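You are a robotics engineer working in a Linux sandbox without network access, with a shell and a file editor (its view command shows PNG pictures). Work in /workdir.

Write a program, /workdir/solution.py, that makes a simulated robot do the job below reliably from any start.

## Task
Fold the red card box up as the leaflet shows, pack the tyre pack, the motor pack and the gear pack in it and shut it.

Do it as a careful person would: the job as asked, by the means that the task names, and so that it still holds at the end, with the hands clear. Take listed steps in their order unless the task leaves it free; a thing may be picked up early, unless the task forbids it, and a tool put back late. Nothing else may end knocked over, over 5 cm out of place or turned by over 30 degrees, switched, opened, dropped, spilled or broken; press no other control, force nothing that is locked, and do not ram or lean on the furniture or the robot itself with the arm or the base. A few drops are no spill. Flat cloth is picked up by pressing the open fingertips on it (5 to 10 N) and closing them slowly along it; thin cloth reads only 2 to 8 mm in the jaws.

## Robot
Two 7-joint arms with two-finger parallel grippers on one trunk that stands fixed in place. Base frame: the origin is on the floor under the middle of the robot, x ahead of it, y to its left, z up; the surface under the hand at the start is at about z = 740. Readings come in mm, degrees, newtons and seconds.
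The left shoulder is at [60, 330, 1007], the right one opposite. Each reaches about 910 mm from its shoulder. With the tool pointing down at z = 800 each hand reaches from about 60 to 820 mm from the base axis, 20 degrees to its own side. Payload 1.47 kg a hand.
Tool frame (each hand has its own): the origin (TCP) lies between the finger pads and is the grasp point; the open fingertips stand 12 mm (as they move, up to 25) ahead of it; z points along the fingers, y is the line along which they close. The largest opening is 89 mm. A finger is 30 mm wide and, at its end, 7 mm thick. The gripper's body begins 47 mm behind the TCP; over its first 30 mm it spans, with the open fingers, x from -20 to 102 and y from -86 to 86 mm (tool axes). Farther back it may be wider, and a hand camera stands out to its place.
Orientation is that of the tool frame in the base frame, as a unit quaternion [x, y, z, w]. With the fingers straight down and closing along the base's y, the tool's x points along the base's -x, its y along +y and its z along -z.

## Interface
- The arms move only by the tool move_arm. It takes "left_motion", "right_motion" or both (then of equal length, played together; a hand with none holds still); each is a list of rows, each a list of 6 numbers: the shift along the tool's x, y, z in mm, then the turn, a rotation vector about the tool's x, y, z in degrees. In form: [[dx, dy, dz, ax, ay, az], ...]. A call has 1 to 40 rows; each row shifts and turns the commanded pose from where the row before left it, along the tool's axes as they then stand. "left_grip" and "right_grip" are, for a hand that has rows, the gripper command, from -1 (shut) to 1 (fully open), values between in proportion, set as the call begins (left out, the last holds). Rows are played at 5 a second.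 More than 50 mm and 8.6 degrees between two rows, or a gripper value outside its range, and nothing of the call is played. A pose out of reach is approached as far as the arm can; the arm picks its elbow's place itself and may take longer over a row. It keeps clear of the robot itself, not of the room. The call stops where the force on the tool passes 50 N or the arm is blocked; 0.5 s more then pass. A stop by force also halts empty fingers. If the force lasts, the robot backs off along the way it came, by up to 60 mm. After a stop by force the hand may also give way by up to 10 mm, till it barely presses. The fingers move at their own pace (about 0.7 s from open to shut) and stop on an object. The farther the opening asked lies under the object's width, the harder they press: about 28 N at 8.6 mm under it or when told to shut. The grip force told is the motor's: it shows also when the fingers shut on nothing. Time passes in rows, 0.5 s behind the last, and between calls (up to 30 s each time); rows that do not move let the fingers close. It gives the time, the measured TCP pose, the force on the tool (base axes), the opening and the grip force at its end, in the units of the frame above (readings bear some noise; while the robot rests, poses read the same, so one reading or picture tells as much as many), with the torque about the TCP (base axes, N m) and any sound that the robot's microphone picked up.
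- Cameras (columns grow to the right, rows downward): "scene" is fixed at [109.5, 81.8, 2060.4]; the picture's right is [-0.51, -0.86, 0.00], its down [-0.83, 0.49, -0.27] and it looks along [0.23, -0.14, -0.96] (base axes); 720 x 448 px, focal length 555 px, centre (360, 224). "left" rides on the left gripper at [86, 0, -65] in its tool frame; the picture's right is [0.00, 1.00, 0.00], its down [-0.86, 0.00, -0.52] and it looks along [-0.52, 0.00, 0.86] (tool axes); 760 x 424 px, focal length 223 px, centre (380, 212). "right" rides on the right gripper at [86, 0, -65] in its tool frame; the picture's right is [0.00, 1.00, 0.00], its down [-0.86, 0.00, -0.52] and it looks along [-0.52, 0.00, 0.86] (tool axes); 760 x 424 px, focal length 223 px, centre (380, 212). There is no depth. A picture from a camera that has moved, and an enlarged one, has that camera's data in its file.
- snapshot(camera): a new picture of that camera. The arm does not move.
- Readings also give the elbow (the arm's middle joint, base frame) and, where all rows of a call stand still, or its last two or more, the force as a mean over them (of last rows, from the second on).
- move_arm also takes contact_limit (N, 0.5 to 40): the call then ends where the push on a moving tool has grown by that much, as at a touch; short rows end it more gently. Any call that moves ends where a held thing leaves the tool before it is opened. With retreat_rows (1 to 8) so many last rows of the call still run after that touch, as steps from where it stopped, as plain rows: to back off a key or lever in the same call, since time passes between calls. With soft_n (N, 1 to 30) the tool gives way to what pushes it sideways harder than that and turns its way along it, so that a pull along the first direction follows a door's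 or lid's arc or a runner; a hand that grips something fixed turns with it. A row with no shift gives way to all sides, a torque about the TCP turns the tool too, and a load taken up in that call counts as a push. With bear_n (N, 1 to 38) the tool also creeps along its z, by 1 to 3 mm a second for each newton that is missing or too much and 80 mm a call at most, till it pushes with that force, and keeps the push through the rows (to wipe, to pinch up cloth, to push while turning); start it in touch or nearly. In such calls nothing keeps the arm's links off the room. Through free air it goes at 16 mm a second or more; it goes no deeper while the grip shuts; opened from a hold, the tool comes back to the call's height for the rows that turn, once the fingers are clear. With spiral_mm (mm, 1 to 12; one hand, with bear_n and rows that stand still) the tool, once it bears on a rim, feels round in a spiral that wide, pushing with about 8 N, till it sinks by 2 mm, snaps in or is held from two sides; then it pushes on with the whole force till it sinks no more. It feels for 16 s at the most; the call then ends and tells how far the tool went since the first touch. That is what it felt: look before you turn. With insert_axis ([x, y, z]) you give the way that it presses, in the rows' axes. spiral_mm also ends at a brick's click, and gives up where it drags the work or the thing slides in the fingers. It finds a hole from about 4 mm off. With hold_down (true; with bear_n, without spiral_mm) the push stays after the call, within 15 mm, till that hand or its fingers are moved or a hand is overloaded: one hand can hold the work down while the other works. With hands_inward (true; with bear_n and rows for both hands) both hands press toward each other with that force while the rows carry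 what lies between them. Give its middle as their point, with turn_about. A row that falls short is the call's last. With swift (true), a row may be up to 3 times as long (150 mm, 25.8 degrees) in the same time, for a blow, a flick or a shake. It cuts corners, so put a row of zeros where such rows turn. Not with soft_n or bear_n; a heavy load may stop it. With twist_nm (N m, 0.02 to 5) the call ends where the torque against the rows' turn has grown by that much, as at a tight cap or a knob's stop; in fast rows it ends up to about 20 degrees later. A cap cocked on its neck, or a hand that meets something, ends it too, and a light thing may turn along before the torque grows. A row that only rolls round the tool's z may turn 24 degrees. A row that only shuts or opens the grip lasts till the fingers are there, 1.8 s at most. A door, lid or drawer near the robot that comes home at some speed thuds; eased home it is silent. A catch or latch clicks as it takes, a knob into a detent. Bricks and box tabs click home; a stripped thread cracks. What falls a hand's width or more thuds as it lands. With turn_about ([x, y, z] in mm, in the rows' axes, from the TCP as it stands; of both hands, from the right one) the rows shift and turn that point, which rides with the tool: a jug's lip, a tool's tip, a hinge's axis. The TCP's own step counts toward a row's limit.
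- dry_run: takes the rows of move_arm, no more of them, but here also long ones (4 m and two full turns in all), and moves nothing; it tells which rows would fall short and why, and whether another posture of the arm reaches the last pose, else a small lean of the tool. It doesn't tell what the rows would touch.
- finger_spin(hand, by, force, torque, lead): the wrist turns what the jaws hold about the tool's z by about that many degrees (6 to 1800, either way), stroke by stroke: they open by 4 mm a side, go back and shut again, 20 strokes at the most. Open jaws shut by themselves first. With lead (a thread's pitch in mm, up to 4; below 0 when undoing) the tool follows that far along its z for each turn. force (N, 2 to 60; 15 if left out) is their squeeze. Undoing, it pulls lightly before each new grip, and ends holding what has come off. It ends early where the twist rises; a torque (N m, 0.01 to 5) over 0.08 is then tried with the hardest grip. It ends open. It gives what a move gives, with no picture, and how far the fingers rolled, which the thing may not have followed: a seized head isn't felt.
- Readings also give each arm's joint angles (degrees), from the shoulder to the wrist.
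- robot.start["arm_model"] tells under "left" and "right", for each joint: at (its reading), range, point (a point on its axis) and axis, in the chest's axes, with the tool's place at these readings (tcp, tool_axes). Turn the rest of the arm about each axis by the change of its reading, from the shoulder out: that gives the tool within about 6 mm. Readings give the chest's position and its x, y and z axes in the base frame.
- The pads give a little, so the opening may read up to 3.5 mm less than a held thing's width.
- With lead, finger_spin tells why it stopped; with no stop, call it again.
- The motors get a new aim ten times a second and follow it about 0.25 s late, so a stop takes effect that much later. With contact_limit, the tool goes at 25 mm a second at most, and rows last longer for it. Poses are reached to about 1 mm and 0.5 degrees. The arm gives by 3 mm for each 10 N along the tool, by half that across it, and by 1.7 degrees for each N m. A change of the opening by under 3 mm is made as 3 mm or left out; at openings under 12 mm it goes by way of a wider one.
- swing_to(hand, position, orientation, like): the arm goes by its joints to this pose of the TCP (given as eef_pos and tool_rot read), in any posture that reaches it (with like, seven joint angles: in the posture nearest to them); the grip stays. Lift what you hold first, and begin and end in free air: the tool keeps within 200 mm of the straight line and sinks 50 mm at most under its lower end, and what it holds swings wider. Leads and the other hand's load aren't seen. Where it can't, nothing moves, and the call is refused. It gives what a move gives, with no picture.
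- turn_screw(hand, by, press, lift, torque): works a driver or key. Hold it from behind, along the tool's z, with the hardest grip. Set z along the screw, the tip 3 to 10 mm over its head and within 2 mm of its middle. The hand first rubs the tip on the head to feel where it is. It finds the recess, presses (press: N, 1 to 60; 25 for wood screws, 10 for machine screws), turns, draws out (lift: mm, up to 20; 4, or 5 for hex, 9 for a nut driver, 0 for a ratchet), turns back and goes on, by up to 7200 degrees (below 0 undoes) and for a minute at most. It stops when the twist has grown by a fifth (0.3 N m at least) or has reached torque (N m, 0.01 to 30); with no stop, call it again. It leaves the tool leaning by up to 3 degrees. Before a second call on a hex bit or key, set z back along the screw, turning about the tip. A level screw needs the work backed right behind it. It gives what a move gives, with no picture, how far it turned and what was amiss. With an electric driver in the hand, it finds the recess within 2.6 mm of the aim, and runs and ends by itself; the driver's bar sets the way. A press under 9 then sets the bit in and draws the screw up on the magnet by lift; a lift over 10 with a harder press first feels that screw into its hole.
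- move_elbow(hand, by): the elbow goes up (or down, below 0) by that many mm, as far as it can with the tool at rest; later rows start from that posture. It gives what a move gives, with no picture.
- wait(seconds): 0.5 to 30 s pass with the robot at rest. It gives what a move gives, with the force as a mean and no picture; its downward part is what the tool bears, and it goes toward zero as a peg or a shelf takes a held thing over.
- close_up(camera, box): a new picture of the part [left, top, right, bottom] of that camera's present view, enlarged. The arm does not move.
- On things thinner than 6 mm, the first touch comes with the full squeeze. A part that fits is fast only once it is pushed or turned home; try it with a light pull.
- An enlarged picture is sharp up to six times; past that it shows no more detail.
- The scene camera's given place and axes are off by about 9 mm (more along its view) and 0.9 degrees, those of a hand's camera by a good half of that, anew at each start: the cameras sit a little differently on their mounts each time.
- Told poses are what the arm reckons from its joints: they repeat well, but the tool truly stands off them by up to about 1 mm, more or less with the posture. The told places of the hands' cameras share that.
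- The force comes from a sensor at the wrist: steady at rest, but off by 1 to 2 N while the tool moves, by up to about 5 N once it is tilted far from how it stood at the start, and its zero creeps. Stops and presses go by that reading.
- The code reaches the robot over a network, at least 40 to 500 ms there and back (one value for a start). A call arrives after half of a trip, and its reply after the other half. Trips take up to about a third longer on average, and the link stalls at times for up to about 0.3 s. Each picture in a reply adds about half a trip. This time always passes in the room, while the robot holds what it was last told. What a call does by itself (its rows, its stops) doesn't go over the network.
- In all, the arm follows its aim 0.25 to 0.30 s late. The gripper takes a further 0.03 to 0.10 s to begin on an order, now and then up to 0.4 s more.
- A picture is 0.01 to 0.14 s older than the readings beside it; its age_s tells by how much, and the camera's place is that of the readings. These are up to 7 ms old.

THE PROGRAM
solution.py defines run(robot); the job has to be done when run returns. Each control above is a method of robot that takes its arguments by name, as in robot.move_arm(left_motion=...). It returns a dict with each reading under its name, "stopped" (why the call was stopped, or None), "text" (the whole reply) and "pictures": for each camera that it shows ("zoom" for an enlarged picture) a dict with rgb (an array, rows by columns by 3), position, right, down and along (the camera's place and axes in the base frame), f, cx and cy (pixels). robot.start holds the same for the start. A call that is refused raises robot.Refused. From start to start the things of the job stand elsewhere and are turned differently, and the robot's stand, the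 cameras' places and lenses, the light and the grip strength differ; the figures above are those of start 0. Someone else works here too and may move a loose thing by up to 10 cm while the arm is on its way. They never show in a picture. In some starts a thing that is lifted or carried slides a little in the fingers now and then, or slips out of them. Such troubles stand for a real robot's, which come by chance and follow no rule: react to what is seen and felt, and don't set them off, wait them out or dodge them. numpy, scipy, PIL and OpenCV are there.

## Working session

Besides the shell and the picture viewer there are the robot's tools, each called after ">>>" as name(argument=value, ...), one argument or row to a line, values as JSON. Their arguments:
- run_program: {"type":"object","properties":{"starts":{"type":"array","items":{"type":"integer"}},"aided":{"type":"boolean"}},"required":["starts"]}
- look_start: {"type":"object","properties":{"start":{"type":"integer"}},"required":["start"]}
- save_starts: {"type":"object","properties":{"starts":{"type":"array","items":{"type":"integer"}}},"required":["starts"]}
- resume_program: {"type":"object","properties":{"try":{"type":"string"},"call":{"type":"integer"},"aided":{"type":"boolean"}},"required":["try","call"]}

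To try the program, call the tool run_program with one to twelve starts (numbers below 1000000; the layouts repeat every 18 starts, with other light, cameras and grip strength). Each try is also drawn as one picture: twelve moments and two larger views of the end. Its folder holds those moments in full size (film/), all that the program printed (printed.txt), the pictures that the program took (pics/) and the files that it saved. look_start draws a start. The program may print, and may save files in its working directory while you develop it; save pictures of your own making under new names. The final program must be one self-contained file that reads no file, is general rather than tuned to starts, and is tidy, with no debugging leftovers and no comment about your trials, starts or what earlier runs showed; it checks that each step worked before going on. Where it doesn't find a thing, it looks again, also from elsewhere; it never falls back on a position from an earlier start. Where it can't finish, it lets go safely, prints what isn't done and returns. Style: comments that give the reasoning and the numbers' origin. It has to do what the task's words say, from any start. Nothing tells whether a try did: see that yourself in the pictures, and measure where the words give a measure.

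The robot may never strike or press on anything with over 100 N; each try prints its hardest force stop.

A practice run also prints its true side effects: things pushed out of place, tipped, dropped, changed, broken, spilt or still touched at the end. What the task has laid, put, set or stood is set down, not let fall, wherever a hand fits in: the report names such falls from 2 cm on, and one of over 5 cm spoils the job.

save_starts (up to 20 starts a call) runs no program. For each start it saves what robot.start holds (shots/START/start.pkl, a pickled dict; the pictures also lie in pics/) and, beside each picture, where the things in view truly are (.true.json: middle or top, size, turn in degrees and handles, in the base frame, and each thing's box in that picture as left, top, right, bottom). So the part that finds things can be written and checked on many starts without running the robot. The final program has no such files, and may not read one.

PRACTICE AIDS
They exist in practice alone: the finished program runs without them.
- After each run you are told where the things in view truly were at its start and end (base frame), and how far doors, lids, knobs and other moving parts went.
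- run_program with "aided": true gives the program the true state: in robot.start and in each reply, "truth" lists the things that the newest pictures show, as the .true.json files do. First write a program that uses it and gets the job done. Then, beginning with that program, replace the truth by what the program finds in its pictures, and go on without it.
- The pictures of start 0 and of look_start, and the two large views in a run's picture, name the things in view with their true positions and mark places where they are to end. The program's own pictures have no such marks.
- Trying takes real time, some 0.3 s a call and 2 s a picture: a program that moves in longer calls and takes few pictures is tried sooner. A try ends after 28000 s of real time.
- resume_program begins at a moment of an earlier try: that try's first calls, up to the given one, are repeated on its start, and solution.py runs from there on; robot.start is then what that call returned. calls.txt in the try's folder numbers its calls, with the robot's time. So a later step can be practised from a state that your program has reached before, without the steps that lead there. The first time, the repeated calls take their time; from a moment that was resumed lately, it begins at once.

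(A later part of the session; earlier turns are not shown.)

```bash
cd /workdir; cat src/e_job.py
```

```text
# ------------------------------------------------------------------- the job

class Bench:
    """The two arms, and all that is known of the table, the box and the packs."""

    def __init__(self, robot):
        self.right, self.left = Arm(robot, "right"), Arm(robot, "left")
        self.arms = {1: self.right, -1: self.left}
        self.box = None
        self.packs = {}      # those still on the table
        self.locked = ()     # panels that can no longer turn

    def overview(self, arm, point, height=320, camera=INWARD, slant=0):
        """A picture from over a point, with the other hand out of the way."""
        arm.rise(CLEAR)
        self.arms[-arm.side].rest()
        arm.hover(Frame(*point[:2], -90, arm.side).view((0, 0, height), camera, slant))
        if arm.gap < 80:
            arm.grip(OPEN)
        return arm.snapshot()

    def survey(self):
        """Find the blank, the packs and the free table. Each camera sees the blank from
        three headings, which also tells how it sits on its mount."""
        views = []
        for rounds in (((450, 170, 400, 250), (480, 20, 330, INWARD), (490, 60, 280, 70)),
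                       ((380, 250, 380, BACK), (540, 150, 380, 130), (350, 0, 330, 220))):
            for arm, (x, y, height, camera) in product(self.arms.values(), rounds):
                views.append(self.overview(arm, (x, -arm.side * y), height, camera))
            box = search_box(views, Box(x=450, y=0), range(0, 360, 4))
            cameras = [arm.camera for arm in self.arms.values()]
            self.box, fitting = fit_box(views, box, PLACE, cameras, (10, 8, 6, 4, 3, 3))
            if fitting > 0.8:
                break
            views = []
        else:
            raise GiveUp("the flat blank was not found")
        self.top, self.bare = map_table(views, self.box)
        for name in PACK_SIZES:
            self.packs[name] = self.pick_out(views, name) or self.search_pack(name)
            self.bare |= self.packs[name].footprint(25) & self.top

    def pick_out(self, views, name):
        """The pack on the table's top on which most views agree, or None."""
        found = [(misfit, pack) for view in views for misfit, pack in see_packs(view, name)
                 if (pack.footprint() & self.top).any()]

        def support(entry):
            return sum(entry[1].distance(other) < 12 for _, other in found) - entry[0]

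        return max(found, key=support)[1] if found else None

    def search_pack(self, name):
        """Look for a pack over each part of the table in turn."""
        for (x, y), arm in product(((400, 200), (520, 220), (330, 260), (450, 60)), self.arms.values()):
            pack = self.pick_out([self.overview(arm, (x, -arm.side * y), 300)], name)
            if pack:
                return pack
        raise GiveUp(f"the {name} pack was not found")

    def look(self, arm, choices=None):
        """Measure the box from above its two sides. `choices` gives, for the panels just worked on,
        the angles that they may now have."""
        choices = choices or {}
        for tried, arm in enumerate((arm, self.arms[-arm.side], arm)):
            views = [self.overview(arm, self.box.middle() + vec(-20, y * arm.side, 0),
                                   300 + 40 * tried, slant=y / 6) for y in (100, -110)]
            arm.rest()
            box = self.box
            for turned in ((), range(-40, 41, 4)):    # first where it was, then all over
                if turned:
                    box = search_box(views, self.box, box["yaw"] + np.array(turned))
                for name, angles in [*choices.items()] * 2:
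                    box = search_angle(views, box, name, angles)
                free = {name: 10 if name in choices else 2
                        for name in PANELS if name in box and name not in self.locked}
                box, fitting = fit_box(views, box, {**PLACE, **free})
                if fitting > 0.58:
                    self.box = box
                    self.note_packs(views)
                    return views
        raise GiveUp("the box is no longer to be seen as it should be")

    def note_packs(self, views):
        """Keep up with packs that someone has moved."""
        for name in self.packs:
            self.packs[name] = self.pick_out(views, name) or self.packs[name]

    def recheck(self, arm):
        """Measure the box's place again from where the hand now hovers."""
        box, fitting = fit_box([arm.snapshot()], self.box, PLACE)
        if fitting < 0.45 or norm(box.middle() - self.box.middle()) > 10:
            raise Failed("the box is not where it was")
        self.box = box

    def let_go(self, first):
        """Take both hands up off the work."""
        for arm in (first, self.arms[-first.side]):
            if 1.5 < arm.gap < 20:
                let_go_card(arm)
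            arm.rise(CLEAR)

    def attempt(self, name, arm, act, choices, done, tries=3):
        """Do a step, look at what came of it, and do it again if it fell short."""
        for _ in range(tries):
            try:
                act()
            except Failed as reason:
                print(f"{name}: {reason}")
            self.let_go(arm)
            self.look(arm, choices)
            if done():
                return
        raise GiveUp(f"{name} did not work")

    # ---- room to work

    def blocked(self):
        """The cells on which something stands; the table's rim never looks quite bare."""
        return ~grown(~self.top, 14) & ~self.bare

    def work_area(self, box, far=285):
        """Where the card and the fingers may come while the box lies there."""
        return area(box.frame(), -170, 170, -230, far)

    def choose_spot(self, nearest, support, far, reachable=lambda box: True):
        """A place for the box, square to the robot, with the table under the part of it
        from y = `support` back, and nothing standing near it up to y = `far`."""
        def cost(box):
            loose = area(box.frame(), -130, 130, support, 250) & ~self.top
            return (5 * np.sum(loose | self.work_area(box, far) & self.blocked())
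                    + np.hypot(box["x"] - 380, box["y"]))

        spots = [Box(x=x, y=y, yaw=-90) for x, y in product(range(nearest, 520, 6), range(-120, 121, 12))]
        return next(filter(reachable, sorted(spots, key=cost)))

    def clear_away(self, zone):
        """Set the packs that lie in a zone aside, each at the nearest free place."""
        for name in self.packs:
            for _ in range(4):
                if not (self.packs[name].footprint() & zone).any():
                    break
                try:
                    self.set_aside(name, zone)
                except Failed as reason:
                    print(f"setting the {name} pack aside: {reason}")
            else:
                raise GiveUp(f"the {name} pack could not be moved out of the way")

    def obstacles(self, name):
        """The cells of all that stands up from the table, but for one pack."""
        cells_taken = [pack.footprint() for other, pack in self.packs.items() if other != name]
        if "right side" in self.box or "left side" in self.box:
            cells_taken.append(footprint(self.box))
        return np.any([self.blocked()] + cells_taken, 0)

    def crowding(self, pack):
        """How many cells are taken where the open fingers have to come down."""
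        reach = pack.size[0] / 2 + 24
        return np.sum(area(pack.frame(), -reach, reach, -16, 16) & self.obstacles(pack.name)
                      & ~pack.footprint(2))

    def set_aside(self, name, zone):
        """Put a pack at the nearest place outside a zone where its ends are free."""
        pack = self.packs[name]
        zone = zone | self.reserved | footprint(self.box) | ~self.top
        goals = []
        for yaw in (0, 90):    # its length along the base's x or y
            taken = 0
            for forbidden, extra in ((zone, (24, 24, 0)), (self.obstacles(name), (70, 20, 0))):
                shape = Pack(name, *GRID[25, 25, :2], yaw, vec(*pack.size) + extra).footprint()[:51, :51]
                taken = taken | cv2.dilate(forbidden.astype(np.uint8), shape.astype(np.uint8))
            goals += [pack._replace(x=x, y=y, yaw=yaw) for x, y, _ in GRID[::2, ::2][taken[::2, ::2] == 0]]
        goals.sort(key=lambda goal: goal.distance(pack) + 0.3 * abs(wrap(goal.yaw - pack.yaw, 180)))
        held = min(pack, pack.crosswise(), key=self.crowding)
        for goal in goals:
            choice = self.choose_hand(held, goal.like(held))
            if choice:
                self.carry(*choice, held, goal)
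                return
        raise GiveUp(f"there is no free place for the {name} pack")

    # ---- carrying packs

    @staticmethod
    def pack_grip(pack, camera, bottom=0):
        """The pose that holds a pack by its ends, the pads 13 mm down on it."""
        return pack.frame().pose((0, 0, bottom + pack.size[2] - 13), camera,
                                 at=fingertip(pack.size[0]))

    def choose_hand(self, pack, goal):
        """The arm, and its camera's heading in the pack's frame, that best take the pack
        to its goal: on the arm's own side, the camera clear of what stands near.
        None if neither arm can."""
        options, blocked = [], self.blocked()
        for arm, camera in product(self.arms.values(), (BACK, FRONT)):
            postures = [arm.chain.posture(self.pack_grip(place, camera, height))
                        for place, height in product((pack, goal), (0, CLEAR))]
            margin = min(margin for margin, _ in postures)
            if margin > 8 and np.ptp([joints[6] for _, joints in postures]) < 170:
                cramped = sum(np.sum(area(place.frame(), -45, 45, 0, 110 * sin(camera)) & blocked)
                              for place in (pack, goal))
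                options.append((margin - 0.1 * arm.side * (pack.y + goal.y) - 0.1 * cramped, arm.side, camera))
        if not options:
            return None
        _, side, camera = max(options)
        return self.arms[side], camera

    def take(self, arm, camera, pack):
        """Look at the pack from close by and take it; returns it as seen."""
        name, span = pack.name, pack.size[0]
        self.arms[-arm.side].rest()
        arm.hover(self.pack_grip(pack, camera))
        arm.grip(OPEN)
        seen = self.pick_out([arm.snapshot()], name)
        if not seen:    # gloss can wash a pack out, but only from within some 15 degrees
            arm.move(arm.aim.moved(-100 * arm.aim.axes[:, 0]))
            seen = self.pick_out([arm.snapshot()], name)
        self.packs[name] = seen or self.search_pack(name)
        if not seen or seen.distance(pack) > 20:
            raise Failed("it is not where it was")
        pack = seen.like(pack)
        arm.move([self.pack_grip(pack, camera, 140), self.pack_grip(pack, camera, 45)], gap=span + 20, still=2)
        touched = arm.touch(45, 4)
        if not touched:
            arm.grip(span - 10)
        if touched or not self.holds(arm, pack):
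            arm.grip(span + 20)
            raise Failed("the fingers missed it")
        return pack

    @staticmethod
    def holds(arm, pack):
        return abs(arm.gap - pack.size[0] + 1.5) < 4    # the pads give by up to 3.5 mm

    def carry(self, arm, camera, pack, goal, via=(), floor=0):
        """Carry a pack to its goal, low in case it slips, and set it down by touch."""
        pack = self.take(arm, camera, pack)
        yaw, way = goal.like(pack).yaw, []
        for x, y in [*via, (goal.x, goal.y)]:
            start, pack = pack, pack._replace(x=x, y=y, yaw=yaw)
            height = self.carrying_height(start, pack)
            way += [self.pack_grip(place, camera, height) for place in (start, pack)]
        way.append(self.pack_grip(pack, camera, floor + 14))
        carried = all(not arm.play(arm.split(pose, 25, 8)) and self.holds(arm, pack) for pose in way)
        if self.holds(arm, pack):
            arm.move(arm.aim)
            arm.touch(arm.aim.position[2] - self.pack_grip(pack, camera, floor - 4).position[2], 3)
        arm.grip(pack.size[0] + 6)
        arm.rise(CLEAR)
        x, y, _ = arm.aim.position
        self.packs[pack.name] = goal._replace(x=x, y=y)
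        if not carried:
            raise Failed("it slipped out of the fingers")

    def carrying_height(self, start, end):
        """Just over what stands on this stretch: walls are 43 mm high, packs and the tray 24."""
        stretch = np.any([start._replace(x=x, y=y, size=(100, 80, 0)).footprint() for x, y in
                          np.linspace((start.x, start.y), (end.x, end.y), 12)], 0) & self.obstacles(start.name)
        return 48 if (stretch & footprint(self.box)).any() else 32 if stretch.any() else 12


class Job(Bench):
    """The leaflet's steps."""

    def pin(self, arm, frame, point, camera, lean, force=25):
        """Hold the card down on the table with the shut fingertips."""
        pose = frame.pose((*point, CARD + 10), camera, lean)
        arm.hover(pose)
        arm.move(pose, gap=0, still=2)
        arm.press(force)

    # ---- step 2: the sides

    def side_edge(self, side, camera):
        return Edge(self.box.frame(side), (HALF_X, 0), 0, WALL, camera)

    def fold_side(self, side, worker, camera=FRONT, holder_camera=FRONT):
        name = SIDE_NAME[side] + " side"

        def act():
            self.clear_away(area(self.box.frame(side), 0, 170, -70, 70))
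            worker.hover(self.side_edge(side, camera).start())
            # In line with the push, so that the blank does not turn.
            self.pin(self.arms[-worker.side], self.box.frame(side), (-30, 0), holder_camera, (-25, 0), 30)
            self.recheck(worker)
            edge = self.side_edge(side, camera)
            if self.box[name] < 42:
                lift_edge(worker, edge)
            overbend(worker, edge, 157, 15)

        # The floor's corners push the ears outward a little as the side goes over.
        choices = {name: range(0, 111, 10), **{f"{SIDE_NAME[side]} {end} ear": range(0, -41, -10)
                                               for end in ("front", "back")}}
        self.attempt(f"folding the {name}", worker, act, choices, lambda: self.box[name] > 75)

    def fold_first_side(self):
        """A flat blank cannot be gripped, so one side is folded where the blank lies:
        the one that the hands reach best and that has bare table beside it."""
        options = []
        for side, worker, camera, other in product(SIDE_NAME, self.arms.values(), *[(FRONT, BACK)] * 2):
            frame, edge = self.box.frame(side), self.side_edge(side, camera)
            holding = frame.pose((-30, 0, CARD), other, (-25, 0))
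            margin = min(worker.margin(edge.start(), edge.pose(-30, CLEAR)),
                         self.arms[-worker.side].margin(holding, holding.moved(CLEAR * UP)))
            lacking = np.sum(area(frame, 60, 150, -25, 25) & ~self.bare)
< truncated lines 307-360 >
..., 8):
            self.slide_to(spot)
        self.clear_away(self.work_area(self.box))

    def take_wall(self, arm, side, lean, camera=FRONT):
        self.arms[-arm.side].rest()
        arm.hover(wall_grip(self.box, side, lean, camera).drawn_back(45))
        self.recheck(arm)
        pinch_card(arm, wall_grip(self.box, side, lean, camera), 30)

    # ---- steps 3 and 6: the ears

    def fold_ear(self, side, end):
        """Take the ear between the pads and twist it round its crease."""
        worker, holder = self.arms[side], self.arms[-side]
        name = f"{SIDE_NAME[side]} {'front' if end < 0 else 'back'} ear"
        held = []

        def grip(angle):
            return ear_grip(self.box.frame(side), end, self.box[SIDE_NAME[side] + " side"], angle)

        def act():
            self.make_room(self.spot)
            start = self.box[name]
            worker.hover(grip(start))
            self.pin(holder, self.box.frame(-side), (30, 20 if end < 0 else -15),
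                     BACK if end < 0 else FRONT, (15, -25 * end))
            self.recheck(worker)
            pinch_card(worker, grip(start), 36)
            worker.move([grip(angle) for angle in np.linspace(start, 145, 22)[1:]])
            worker.wait(SET_TIME)
            worker.move([grip(angle) for angle in np.linspace(145, 85, 9)[1:]])
            # Seen from above, a folded ear is red on red; the jaws tell that it came along.
            if worker.gap > 1.5:
                held.append(name)
                self.box[name] = 86

        self.attempt(f"folding the {name}", worker, act, {}, lambda: held)

    # ---- steps 4 and 5: the front wall

    def start_front(self):
        """Tip the box onto its front crease: 45 degrees leave the front panels standing
        off the table by about 18, enough for a finger to go under them."""
        def act():
            self.make_room(self.spot)
            self.take_wall(self.right, 1, 20)
            self.right.move([wall_grip(self.box.changed({"floor": -a}), 1, 20, lift=min(2, a / 10))
                             for a in range(5, 46, 5)])
            self.right.wait(3)
            self.right.move([wall_grip(self.box.changed({"floor": -a}), 1, 20, lift=min(2, a / 10))
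                             for a in range(42, -1, -6)])

        self.attempt("starting the front wall", self.right, act, {"front": range(0, 41, 5)},
                     lambda: self.box["front"] > 11)

    def fold_front(self):
        def act():
            self.make_room(self.spot)
            self.right.hover(front_pose(self.box.frame(), -150, 90, 70, -1, 30))
            self.pin(self.left, self.box.frame(-1), (30, 20), BACK, (15, 25))
            self.recheck(self.right)
            if self.box["front"] < 40:
                raise_front(self.right, self.box.frame())
            roll_front(self.right, self.box.frame())
            self.box.update(front=89, top=80, inner=99)

        choices = {"front": range(89, 0, -10), "top": (80, 60, 40, 20, 0), "inner": (99, 70, 40, 20, 0)}
        self.attempt("locking the front wall", self.right, act, choices, lambda: self.box["front"] > 80)
        self.box.update(front=89, top=80, inner=99)
        self.locked = ("front", "top", "inner")

    # ---- step 7: the back wall

    # The box either lies on its lid, its floor tilted, or stands with the lid raised.
    TIPPED = {"floor": range(0, 61, 5), "back": range(0, 61, 10)}

    def fold_back(self):
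        """Stand the box on its back crease, which bends it against the table. It sinks
        back to about 43 degrees and stays so, the lid flat and free to work on."""
        def act():
            self.make_room(self.spot if self.box["floor"] < 10 else self.lid_spot)
            self.clear_away(self.work_area(self.lid_spot))
            self.take_wall(self.right, 1, -35)
            start = self.box["floor"]
            rising = [self.box.toward(self.lid_spot, min(1, (a - start) / 40), a)
                      for a in np.linspace(start, 88, 18)[1:]]
            sinking = [self.box.toward(self.lid_spot, 1, a) for a in (80, 72, 64, 56, 48)]
            self.right.move([wall_grip(state, 1, -35, lift=1) for state in rising], step=15, angle=6)
            self.right.wait(SET_TIME)
            self.right.move([wall_grip(state, 1, -35, lift=1) for state in sinking])
            self.box = sinking[-1].changed({"back": 0})

        self.attempt("folding the back wall", self.right, act, self.TIPPED, lambda: self.box["floor"] > 30)

    def lay_on_lid(self):
        """See to it that the box still lies on its lid, with room around it."""
        if self.box["floor"] < 25:
            self.fold_back()
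        self.make_room(self.lid_spot)

    def stand_up(self):
        def act():
            self.clear_away(self.work_area(self.spot) | self.work_area(self.box))
            self.take_wall(self.right, 1, -30)
            start = self.box["floor"]
            states = [self.box.toward(self.spot, part, start * (1 - part)) for part in np.linspace(0, 1, 9)[1:]]
            self.right.move([wall_grip(state, 1, -30, lift=min(1, state["floor"])) for state in states], step=15)
            self.box = states[-1].changed({"back": max(start, self.box["back"])})

        self.attempt("standing the box on its floor", self.right, act, self.TIPPED, lambda: self.box["floor"] < 5)
        self.box["floor"] = 0
        self.locked += ("floor",)

    # ---- step 8: the flap and the wings

    @staticmethod
    def flap_edge(box):
        return Edge(box.frame(), (20, FLAP_Y), 90, 32.5, INWARD)

    def fold_flap(self):
        """The flap is only stood up, and springs back to about 50 degrees: its spring
        against the front wall is what will keep the lid shut. It comes before the
        wings, over which the holding hand has to lie."""
        def act():
            self.lay_on_lid()
            self.right.hover(self.flap_edge(self.box).start())
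            self.pin(self.left, self.box.frame(-1), (0, 135), FRONT, (42, -10), 35)
            self.recheck(self.right)
            lift_edge(self.right, self.flap_edge(self.box))

        self.attempt("folding the flap", self.right, act,
                     {"flap": range(0, 91, 10), **self.TIPPED}, lambda: self.box["flap"] > 35)

    def fold_wing(self, side):
        """To a little over square, so that the wing passes inside the side wall."""
        name, worker = SIDE_NAME[side] + " wing", self.arms[side]

        def edge():
            return Edge(self.box.frame(side), (WING_X, 171), 0, 32.5, BACK)

        def act():
            self.lay_on_lid()
            worker.hover(edge().start())
            self.pin(self.arms[-side], self.box.frame(-side), (30, 165), BACK, (25, 0), 35)
            self.recheck(worker)
            if self.box[name] < 42:
                lift_edge(worker, edge())
            overbend(worker, edge(), 165, 10)

        self.attempt(f"folding the {name}", worker, act,
                     {name: range(0, 121, 10), **self.TIPPED}, lambda: self.box[name] > 88)

    # ---- packing

    # Side by side with their lengths from front to back: 11 mm or more between them,
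    # and room left for the wings (14 mm) and the flap (25 mm).
    SLOTS = {"tyre": 42, "motor": -6, "gear": -48}

    def is_packed(self, view, name):
        """Whether most of the red floor is hidden at the pack's place in the box."""
        length, width, height = PACK_SIZES[name]
        x = self.SLOTS[name] + vec(-width, width, width, -width) / 2
        y = 2 + vec(-length, -length, length, length) / 2
        corners = self.box.frame().point(np.column_stack([x, y, np.full(4, CARD + height)]))
        return view.card[fill(view.shape, [view.project(corners)]) > 0].mean() < 0.4

    def put_in(self, name):
        """One try at carrying a pack to its place in the box."""
        if not self.box.is_near(self.spot, 25, 8):
            self.slide_to(self.spot)
        pack, frame = self.packs[name], self.box.frame()
        across, along, _ = frame.local(vec(pack.x, pack.y, TABLE))
        inside = abs(across) < HALF_X and abs(along) < HALF_Y
        goal = Pack(name, *frame.point((self.SLOTS[name], 2, 0))[:2], self.box["yaw"] + 90, pack.size)
        choice = self.choose_hand(pack, goal.like(pack))
        if not inside and (not choice or self.crowding(pack) > self.crowding(pack.crosswise()) + 3):
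            self.set_aside(name, pack.footprint())
            raise Failed("it had to be set out first")
        if not choice:
            raise GiveUp(f"neither hand can bring the {name} pack into the box")
        # In from the side, far enough out for the hand's camera to pass the raised lid.
        via = frame.point([(np.sign(across) * x, 2, 0) for x in (np.clip(abs(across), 200, 215), 145)])
        self.carry(*choice, pack, goal, () if inside else via[:, :2], CARD)

    def pack(self, name):
        for _ in range(6):
            try:
                self.put_in(name)
            except Failed as reason:
                print(f"packing the {name} pack: {reason}")
            self.let_go(self.right)
            arm = min(self.arms.values(), key=lambda arm: abs(arm.aim.position[1]))
            if all(self.is_packed(view, name) for view in self.look(arm)):
                del self.packs[name]
                return
        raise GiveUp(f"the {name} pack could not be put in")

    # ---- step 9: the lid

    def bring_lid_over(self):
        """The left hand pushes the back wall up and the lid over from behind, while the
        right one keeps the box down by its front wall."""
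        frame, edge = self.box.frame(-1), fingertip() - 15 * X

        def behind(wall):
            return frame.pose(Box(back=wall).outside("lid", 35, FLAP_Y + 1) - 20 * UP, BACK, at=edge)

        def on_lid(lid, lean):
            point = Box(back=90, lid=lid).outside("lid", 35, LID_Y + 85)
            return frame.pose(point, BACK, (0, lean), edge)

        start = behind(self.box["back"]).moved(20 * frame.axes[:, 1])
        self.left.hover(start)
        wall = self.box.frame().pose((30, -63, 56), BACK, (0, -24))
        self.right.hover(wall)
        self.recheck(self.right)
        self.right.move(wall, gap=0, still=2)
        self.right.press(12)
        self.left.move(start, gap=0)
        self.left.move([behind(wall) for wall in np.linspace(self.box["back"], 85, 8)], step=12)
        self.left.move([on_lid(lid, lean) for lid, lean in ((10, 0), (25, 8), (40, 16), (50, 22), (58, 25))],
                       step=12, still=2)
        self.right.rise(75)
        self.right.move(self.right.aim.moved(frame.axes @ vec(0, -40, 50)))

    def tuck_flap(self):
        """The right hand's front finger bends the flap in behind the front wall while
        its rear finger brings the lid down; the left hand stands behind the box."""
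        frame, gap = self.box.frame(), 24

        def on_flap(lid, flap):
            point = Box(back=90, lid=lid, flap=flap).outside("flap", 25, FLAP_Y + 18)
            return frame.pose(point, INWARD, (0, -43), fingertip(gap, -1))

        def on_lid(lid, lean):
            point = Box(back=90, lid=lid).outside("lid", 25, LID_Y + 98)
            return frame.pose(point, INWARD, (0, -lean), fingertip(gap, 1))

        def fence(y, z):
            return self.box.frame(-1).pose((-25, y, z), BACK, at=fingertip(70) - 15 * X)

        self.right.swing(on_flap(58, 51).moved(50 * UP))
        self.right.move(on_flap(58, 51).moved(20 * UP), gap=gap, still=2)
        self.right.move(on_flap(59, 51), step=10)
        self.left.move([self.left.aim.moved(frame.axes @ vec(0, 30, 80)), fence(95, 110), fence(85, 38)], gap=70)
        self.left.move(fence(62, 38), step=5)
        offset = np.zeros(3)
        for lid, flap in ((62, 60), (64, 72), (66, 84), (68, 94), (70, 102), (73, 103), (75, 103), (77, 102)):
            pose = on_flap(lid, flap)
            self.right.move(pose.moved(offset), step=6, still=2)
            if lid < 72:    # make up for the arm's give under the springs' 4 to 5 N
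                offset += 0.7 * (pose.position - self.right.pose.position)
        self.right.move([on_lid(78, 33), on_lid(80, 23)], step=6, angle=4)
        self.left.move([fence(85, 38), fence(100, 150)])
        self.left.rest()
        self.right.move([on_lid(lid, lean) for lid, lean in ((83, 13), (86, 3), (89, 0), (92, 0))],
                        step=4, angle=4, still=2)
        self.right.wait(SET_TIME)

    def shut_lid(self):
        def act():
            self.bring_lid_over()
            self.tuck_flap()
            self.box.update(back=88, lid=90, flap=90)

        self.attempt("shutting the lid", self.right, act,
                     {"lid": range(90, -1, -10), "back": range(88, 30, -10)},
                     lambda: self.box["back"] + self.box["lid"] > 172, tries=1)

    # ---- all of it

    def steps(self):
        """The steps in their order, each as (what it does, the call)."""
        yield "find the blank and the packs", self.prepare
        yield "fold the sides", self.fold_sides
        for side, word in SIDE_NAME.items():
            yield f"fold the {word} front ear", lambda side=side: self.fold_ear(side, -1)
        yield "start the front wall", self.start_front
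        yield "lock the front wall", self.fold_front
        for side, word in SIDE_NAME.items():
            yield f"fold the {word} back ear", lambda side=side: self.fold_ear(side, 1)
        yield "fold the back wall", self.fold_back
        yield "fold the flap", self.fold_flap
        for side, word in SIDE_NAME.items():
            yield f"fold the {word} wing", lambda side=side: self.fold_wing(side)
        yield "stand the box up", self.stand_up
        for name in PACK_SIZES:
            yield f"put the {name} pack in", lambda name=name: self.pack(name)
        yield "shut the lid", self.shut_lid

    def prepare(self):
        self.survey()
        # Nearer than 356 mm, the wrist that rolls the front wall meets the robot's body.
        self.spot = self.choose_spot(356, -125, 268)
        self.lid_spot = self.choose_spot(
            310, -50, 320, lambda box: self.right.margin(self.flap_edge(box).pose(60, CLEAR)) > 15)
        self.reserved = (self.work_area(self.spot) | self.work_area(self.lid_spot)
                         | self.sliding_way(self.spot)[1])
        self.clear_away(self.reserved)

    def fold_sides(self):
        side = self.fold_first_side()
        self.slide_to(self.spot)
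        self.fold_side(-side, self.arms[-side])


def run(robot):
    job = Job(robot)
    steps = list(job.steps())
    try:
        while steps:
            steps[0][1]()
            steps.pop(0)
    except (GiveUp, Failed, robot.Refused) as reason:
        print(f"Stopped: {reason}. Not done: {', '.join(name for name, _ in steps)}.")
    for arm in job.arms.values():
        try:
            job.let_go(arm)
            arm.rest()
        except (Failed, robot.Refused) as reason:
            print(f"The {arm.hand} hand could not be parked: {reason}")
```

```bash
cd /workdir; sed -n 300,365p src/e_job.py
```

```text
        options = []
        for side, worker, camera, other in product(SIDE_NAME, self.arms.values(), *[(FRONT, BACK)] * 2):
            frame, edge = self.box.frame(side), self.side_edge(side, camera)
            holding = frame.pose((-30, 0, CARD), other, (-25, 0))
            margin = min(worker.margin(edge.start(), edge.pose(-30, CLEAR)),
                         self.arms[-worker.side].margin(holding, holding.moved(CLEAR * UP)))
            lacking = np.sum(area(frame, 60, 150, -25, 25) & ~self.bare)
            own_side = -worker.side * frame.axes[1, 0]    # else the arms would cross
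            options.append((margin + 30 * own_side - lacking, side, worker.side, camera, other))
        _, side, hand, camera, other = max(options)
        self.fold_side(side, self.arms[hand], camera, other)
        return side

    def sliding_way(self, goal):
        """The box's states on a way to the goal that bends toward the robot as far as
        it must to keep the card off whatever stands on the table."""
        start, turned = self.box, wrap(goal["yaw"] - self.box["yaw"])
        count = 4 + int(abs(turned) / 8)
        ways = []
        for bend in range(0, 81, 10):
            states = []
            for part in np.linspace(0, 1, count + 1):
                yaw = start["yaw"] + part * turned
                middle = start.middle() + part * (goal.middle() - start.middle())
                x, y, _ = middle - 48 * heading(yaw + 90) - bend * abs(sin(180 * part)) ** 0.5 * X
                states.append(start.changed({"x": x, "y": y, "yaw": yaw}))
            covered = [footprint(state) for state in states]
            ways.append((np.sum(grown(np.any(covered[1:], 0), 10) & self.blocked()) + bend / 10,
                         bend, states, grown(np.any(covered, 0), 12)))
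        return min(ways)[2:]

    def slide_to(self, goal):
        """Slide and turn the box to a place by a raised side wall, in several grips if
        one wrist cannot turn that far."""
        sides = [side for side, word in SIDE_NAME.items() if self.box[word + " side"] > 60]
        lean = -35 if self.box["floor"] > 10 else 0    # the hand leans less than a tipped box
        for _ in range(6):
            if self.box.is_near(goal, 12, 4):
                return
            self.clear_away(self.sliding_way(goal)[1])
            states, options = self.sliding_way(goal)[0], []
            for arm, side, camera in product(self.arms.values(), sides, (FRONT, BACK)):
                poses = [wall_grip(state, side, lean, camera) for state in states]
                count = arm.chain.follows([poses[0].moved(CLEAR * UP)] + poses) - 1
                options.append((count, -arm.side * poses[-1].position[1], arm.side, side, camera))
            count, _, hand, side, camera = max(options)
            if count < 2:
                break
            arm = self.arms[hand]

            def act():
                self.take_wall(arm, side, lean, camera)
                arm.move([wall_grip(state, side, lean, camera) for state in states[1:count]], step=15, angle=5)
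                self.box = states[count - 1]

            self.attempt("sliding the box", arm, act, {}, lambda: True)
        raise GiveUp("the box could not be brought in front of the robot")

    def make_room(self, spot):
        """Bring the box back to its spot if it has strayed, and the packs away from it."""
        if not self.box.is_near(spot, 25, 8):
            self.slide_to(spot)
        self.clear_away(self.work_area(self.box))

    def take_wall(self, arm, side, lean, camera=FRONT):
        self.arms[-arm.side].rest()
```

```bash
cd /workdir; cat src/c_arms.py src/d_moves.py
```

```text
# ---------------------------------------------------------------------- arms

class Chain:
    """An arm's kinematics, to choose postures well inside the joints' ranges."""

    def __init__(self, start, hand):
        model = start["arm_model"][hand]
        chest, origin = np.array(start["chest axes"]).T, np.array(start["chest position"])
        self.zero, self.limits = np.array(model["at"]), np.array(model["range"])
        self.points = np.array(model["point"]) @ chest.T + origin
        self.axes = np.array(model["axis"]) @ chest.T
        self.axes /= norm(self.axes, axis=1)[:, None]
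        self.tool = Pose(chest @ model["tcp"] + origin, chest @ np.array(model["tool_axes"]).T)

    def forward(self, joints):
        """The tool's pose, and each joint's point and axis."""
        rotation, shift, points, axes = np.eye(3), np.zeros(3), [], []
        for point, axis, angle in zip(self.points, self.axes, joints - self.zero):
            points.append(rotation @ point + shift)
            axes.append(rotation @ axis)
            rotation = rotation @ turn(axis * angle)
            shift = points[-1] - rotation @ point
        tool = Pose(rotation @ self.tool.position + shift, rotation @ self.tool.axes)
        return tool, np.array(points), np.array(axes)

    def solve(self, pose, swivel):
        """Joint angles for a pose with the third joint fixed, or None."""
        joints, free = vec(35, 25, swivel, 110, 0, 50, 0), [0, 1, 3, 4, 5, 6]
        for _ in range(60):
            tool, points, axes = self.forward(joints)
            twist = np.radians(rotation_vector(pose.axes @ tool.axes.T))
            error = np.r_[pose.position - tool.position, 200 * twist]
            if norm(error) < 0.1:
                return wrap(joints)
            jacobian = np.c_[np.cross(axes, tool.position - points), 200 * axes].T[:, free]
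            step = np.linalg.solve(jacobian.T @ jacobian + 25 * np.eye(6), jacobian.T @ error)
            step = np.degrees(step)
            joints[free] += step * min(1, 15 / np.abs(step[:5]).max())
        return None

    def posture(self, pose):
        """(margin, joints): the posture with the most room to any joint's limit.
        Room beyond 25 degrees is not worth turning the elbow out for."""
        best = (-np.inf, None)
        for swivel in (0, 20, -20, 40, -40):
            joints = self.solve(pose, swivel)
            if joints is not None:
                room = np.minimum(joints - self.limits[:, 0], self.limits[:, 1] - joints).min()
                margin = min(room, 25) - 0.05 * abs(swivel)
                if margin > best[0]:
                    best = (margin, joints)
                if room > 23:
                    break
        return best

    def follows(self, poses):
        """How many of the poses the arm can pass through before a joint nears its limit."""
        roll = None
        for count, pose in enumerate(poses):
            margin, joints = self.posture(pose)
            if margin < 12 or roll is not None and abs(joints[6] - roll) > 90:
                return count
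            roll = joints[6]
        return len(poses)


class Arm:
    """One arm, moved to absolute poses. `aim` follows the pose last commanded,
    from which the tool stands off under load."""

    STIFF_ACROSS = 1.45    # N/mm, measured at the fingertips

    def __init__(self, robot, hand):
        self.robot, self.hand = robot, hand
        self.side = 1 if hand == "right" else -1
        self.chain = Chain(robot.start, hand)
        self.camera = Camera()
        self.read(robot.start)
        self.aim = self.pose
        self.pressing = False

    def read(self, reply):
        self.reply = reply
        axes = Rotation.from_quat(reply[self.hand + "_tool_rot"]).as_matrix()
        self.pose = Pose(vec(*reply[self.hand + "_eef_pos"]), axes)
        self.force = vec(*reply[self.hand + "_ft_force"])
        self.gap = reply[self.hand + "_finger_gap"]
        self.joints = vec(*reply[self.hand + "_joint angles"])

    def snapshot(self):
        return View(self.robot.snapshot(camera=self.hand)["pictures"][self.hand], self.camera)

    def margin(self, *poses):
        return min(self.chain.posture(pose)[0] for pose in poses)

    def swing(self, pose):
        """Go through free air by the joints, into a posture with room to work."""
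        joints = self.chain.posture(pose)[1]
        if joints is None:
            raise Failed(f"the {self.hand} hand cannot reach its place")
        try:
            self.read(self.robot.swing_to(
                hand=self.hand, position=pose.position.tolist(), like=joints.tolist(),
                orientation=Rotation.from_matrix(pose.axes).as_quat().tolist()))
        except self.robot.Refused as refusal:
            raise Failed(f"the {self.hand} arm cannot swing there: {refusal}")
        self.aim = pose
        if self.reply["stopped"] or norm(self.pose.position - pose.position) > 5:
            self.aim = self.pose
            raise Failed(f"the {self.hand} arm was stopped on its way")

    def play(self, poses, gap=None, **options):
        """One call of move_arm through the poses; returns why it stopped, if so."""
        rows = []
        for pose in poses:
            shift = (pose.position - self.aim.position) @ self.aim.axes
            rows.append(np.r_[shift, rotation_vector(self.aim.axes.T @ pose.axes)].tolist())
            self.aim = pose
        options[self.hand + "_motion"] = rows
        if gap is not None:
            options[self.hand + "_grip"] = float(np.clip(2 * gap / OPEN - 1, -1, 1))
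        self.read(self.robot.move_arm(**options))
        if self.reply["stopped"]:
            self.aim = self.pose
        return self.reply["stopped"]

    def split(self, way, step, angle):
        """Poses along straight lines, at most `step` mm and `angle` degrees apart."""
        poses, last = [], self.aim
        for goal in [way] if isinstance(way, Pose) else way:
            shift, twist = goal.position - last.position, rotation_vector(last.axes.T @ goal.axes)
            count = int(max(norm(shift) / step, norm(twist) / angle) + 0.999) or 1
            poses += [Pose(last.position + shift * part, last.axes @ turn(twist * part))
                      for part in np.arange(1, count + 1) / count]
            last = goal
        return poses

    def move(self, way, gap=None, step=40, angle=8.3, still=1):
        """Go to a pose or through several; `still` rows at the end let the arm and
        the fingers settle, and make the force reading a mean."""
        poses = self.split(way, step, angle)
        poses += poses[-1:] * still
        while poses:
            batch, poses = poses[:40], poses[40:]
            stopped = self.play(batch, gap)
            if stopped and "left the tool" in stopped:
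                # Card that springs out from between the pads ends the call: go on.
                nearest = np.argmin([norm(p.position - self.aim.position) for p in batch])
                poses = self.split(batch[min(nearest + 1, len(batch) - 1):], step, angle) + poses
            elif stopped:
                raise Failed(f"the {self.hand} hand was stopped: {stopped}")
        if norm(self.pose.position - self.aim.position) > 30:    # more than 45 N would bend it
            self.aim = self.pose
            raise Failed(f"the {self.hand} hand fell short of its aim")

    def grip(self, gap):
        self.move(self.aim, gap=gap, still=3)

    def wait(self, seconds):
        self.read(self.robot.wait(seconds=seconds))

    def push(self, way, limit, step=5):
        """Move till the force has grown by `limit`; tells whether it did."""
        poses = self.split(way, step, 8)
        return bool(self.play(poses + poses[-1:] * 2, contact_limit=limit))

    def touch(self, depth, force=2):
        """Sink by up to `depth` till the tool meets something; tells whether it did."""
        return self.push(self.aim.moved(-depth * UP), force, 2)

    def press(self, force):
        """Keep pushing straight down on what lies just below, till this hand moves again.
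        A leaning tool gives unevenly, so it is shifted till it no longer drags the box."""
        zero, sideways = self.force, np.zeros(3)
        self.pressing = True
        for _ in range(3):
            self.play([self.aim.moved(sideways / 1.7)] * 6, bear_n=force, hold_down=True,
                      insert_axis=(-UP @ self.aim.axes).tolist())
            sideways = (self.force - zero) * (1, 1, 0)
            if norm(sideways) < 2.5:
                break
        if (self.force - zero)[2] < force / 2:
            raise Failed(f"the {self.hand} hand found nothing to press on")

    def rise(self, height):
        """Take off any push, then go straight up till the TCP is at this height."""
        if self.pressing:    # the robot has moved the aim by itself: take it up afresh
            self.pressing = False
            self.play([self.aim.moved(30 * UP)] * 3)
            self.aim = self.pose
        if self.aim.position[2] < TABLE + height:
            self.move(self.aim.moved((TABLE + height - self.aim.position[2]) * UP))

    def hover(self, pose):
        """Come to stand over a pose, above all that is on the table."""
        self.rise(CLEAR)
        self.swing(pose.moved(max(0, TABLE + CLEAR - pose.position[2]) * UP))

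    def rest(self):
        """Wait at the arm's own side, out of the other hand's way and view."""
        pose = Frame(340, 0, -90, self.side).pose((380, 0, 260), INWARD)
        if norm(self.aim.position - pose.position) > 20:
            self.hover(pose)


# ------------------------------------------------- the hands' moves on the card

class Edge:
    """A flat panel as the hand that folds it meets it: a point on its crease, the
    heading from there to its free edge, and the distance to that edge."""

    GAP = 34    # with a lean of 10 degrees the idle finger is 6 mm up, clear of the card

    def __init__(self, frame, crease, away, length, camera):
        self.frame, self.crease, self.away = frame, vec(*crease, 0), heading(away)
        self.length, self.camera = length, camera
        outer = np.sign(heading(camera - 90) @ self.away)
        self.pad = fingertip(self.GAP, outer)
        self.nail = fingertip() - 5 * outer * Y    # the shut tips' side toward the crease

    def pose(self, out, up, lean=10, at=None):
        point = self.crease + out * self.away + up * UP
        return self.frame.pose(point, self.camera, lean * self.away, self.pad if at is None else at)

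    def start(self):
        return self.pose(self.length + 6, 6)

    def place(self, arm):
        """How far out from the crease and how high the working pad is."""
        point = self.frame.touched(arm.pose, self.pad) - self.crease
        return point @ self.away, point[2]


def lift_edge(arm, edge):
    """Stand a flat panel up. No finger fits under it, so the outer finger's rubber
    pad is pushed against its cut edge and carries it round by friction. That leaves
    it some 25 degrees up; a second pass gets the tip well under it and pushes on."""
    length, away = edge.length, edge.frame.axes @ edge.away
    arm.move(edge.start(), gap=edge.GAP)
    zero = arm.force
    if not arm.touch(12):
        raise Failed("no table was felt beside the panel")
    level, raised = edge.place(arm)[1] - 0.5, False
    for push in (11, 11, 13, 13, 15, 15):    # the crease resists with about 5 N
        out, up = length - push / 1.6, level - 0.7
        arm.move(edge.pose(length + 6, level), step=5)
        for _ in range(4):
            arm.move(edge.pose(out, up), step=5, still=2)
            force = arm.force - zero
            if force @ away > push - 1.5:
                break
            out -= min(6, (push - force @ away) / arm.STIFF_ACROSS)
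            up += np.clip((force[2] - 2.5) / 5, -1, 0.5)    # keep the tip down on the table
        radius = edge.place(arm)[0]
        arm.move([edge.pose(radius * cos(a) + (out - radius) * min(1, (75 - a) / 35),
                            up + 0.95 * radius * sin(a)) for a in range(7, 50, 7)], step=8, still=2)
        carried = (arm.force - zero) @ away > 1.5    # the raised panel pushes back
        if carried and raised:
            arm.push([edge.pose(0, 0.68 * length), edge.pose(-0.2 * length, 0.68 * length)], 14)
            arm.move([edge.pose(length / 2, length + 12), edge.pose(length + 27, length + 12)], step=12)
            return
        raised = carried
        arm.move([edge.pose(length + 8, 0.7 * length), edge.start()], step=12, still=0)
    raise Failed("the panel's edge slid off the pad")


def overbend(arm, edge, angle, lean):
    """Push a half-raised panel over to an angle with the shut tips, and hold it."""
    def behind(a, radius):
        return edge.pose(radius * cos(a) + CARD / 2 * sin(a),
                         CARD / 2 + radius * sin(a) - CARD / 2 * cos(a), lean, edge.nail)

    length = edge.length
    arm.move(edge.pose(length + 27, length + 12), gap=0, still=2)
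    arm.move([behind(25, length + 9), behind(33, length - 2), behind(45, length - 5)]
             + [behind(a, length - 7) for a in (*range(60, angle - 9, 10), angle - 5, angle)], step=10)
    arm.wait(SET_TIME)
    arm.move([behind(a, length - 5) for a in range(angle - 20, 69, -20)]
             + [edge.pose(30, 90, lean, edge.nail)], still=0)


def ear_grip(frame, end, side_angle, angle):
    """The pose that holds the front (end = -1) or back ear at a fold angle, 33 mm
    from its crease and 24 mm up."""
    slant = 90 - side_angle
    point = turn((0, slant, 0)) @ vec(-33 * sin(angle), end * (EAR_Y + 33 * cos(angle)), 24)
    camera = FRONT - angle if end < 0 else BACK + angle
    return frame.pose(point + (HALF_X, 0, CARD / 2), camera, (slant, 0))


def pinch_card(arm, pose, gap):
    """Come down over a single thickness of card and shut the jaws on it."""
    arm.move(pose.drawn_back(45), gap=gap, still=2)
    if arm.push(pose, 6):
        raise Failed("a finger came down on the card's edge")
    arm.grip(0)
    if not 1.5 < arm.gap < 5:
        raise Failed(f"the jaws read {arm.gap} mm where the card should be")


def let_go_card(arm):
    arm.grip(25)
    arm.move(arm.aim.drawn_back(60), still=0)


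def wall_grip(box, side, lean, camera=FRONT, lift=0):
    """The pose that holds a side wall by its middle. The box may be tipped onto its
    back crease ("floor" above 0) or its front crease, and the hand tips with it."""
    tilt, slant = box["floor"], 90 - box[SIDE_NAME[side] + " side"]
    pivot = vec(0, np.sign(tilt) * HALF_Y, CARD / 2)
    point = vec(HALF_X + 17 * sin(slant), 8, CARD / 2 + 17)
    point = pivot + turn((-tilt, 0, 0)) @ (point - pivot) + lift * UP
    return box.frame(side).pose(point, camera, (0, lean + tilt))


def front_pose(frame, y, z, gap, finger, lean):
    """A pad (-1 the front one, 1 the rear one) at (y, z) on the box's middle line."""
    return frame.pose((0, y, z), INWARD, (0, -lean), fingertip(gap, finger))


def raise_front(arm, frame):
    """Slide the front finger under the slightly raised front panels and stand them up."""
    def under(a):
        return front_pose(frame, -HALF_Y - 72 * cos(a) - 2 * sin(a),
                          CARD / 2 + 72 * sin(a) - 2 * cos(a), 70, -1, 35)

    arm.move([front_pose(frame, y, z, 70, -1, 35) for y, z in ((-165, 90), (-160, 6), (-136, 6))],
             gap=70, still=0)
    arm.move([under(a) for a in range(10, 96, 5)], step=10)
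    arm.wait(SET_TIME)
    arm.move([under(a) for a in range(80, 39, -10)] + [front_pose(frame, -150, 60, 70, -1, 35)],
             step=20, still=0)


def roll_front(arm, frame):
    """Roll the inner wall over the ears and press its tabs into the floor's slots.

    The rear fingertip pushes the panels over and down while the front finger comes
    to lie against the outer wall. The jaws then close by steps as the hand rights
    itself, which folds the inner wall flat against the ears.
    """
    arm.move([front_pose(frame, y, z, 46, 1, 47) for y, z in ((-150, 75), (-135, 55))], gap=46)
    arm.move([front_pose(frame, y, z, 46, 1, 47) for y, z in
              ((-110, 62), (-90, 70), (-68, 73), (-52, 70), (-40, 62), (-32, 49))], step=6)
    for gap, lean, y, z in ((41, 40, -62, 15), (35, 33, -62, 15), (29, 27, -62, 15),
                            (23, 20, -62, 15), (27, 14, -63, 10), (27, 0, -63, 5)):
        arm.move(front_pose(frame, y, z, gap, -1, lean), gap=gap, step=6, angle=3, still=2)
    arm.move(front_pose(frame, -63, 5, 9, -1, 0), gap=0, step=6, still=3)
    for lean in (5, 10, 0, -5, 5, 10, 0):    # rocking brings the tabs over their slots
        arm.move(front_pose(frame, -63, 5, 9, -1, lean), angle=3, still=2)
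        if "click" in str(arm.reply.get("heard")):
            break
    arm.move(front_pose(frame, -63, 5, 9, -1, 0), angle=3)
    arm.grip(40)
```

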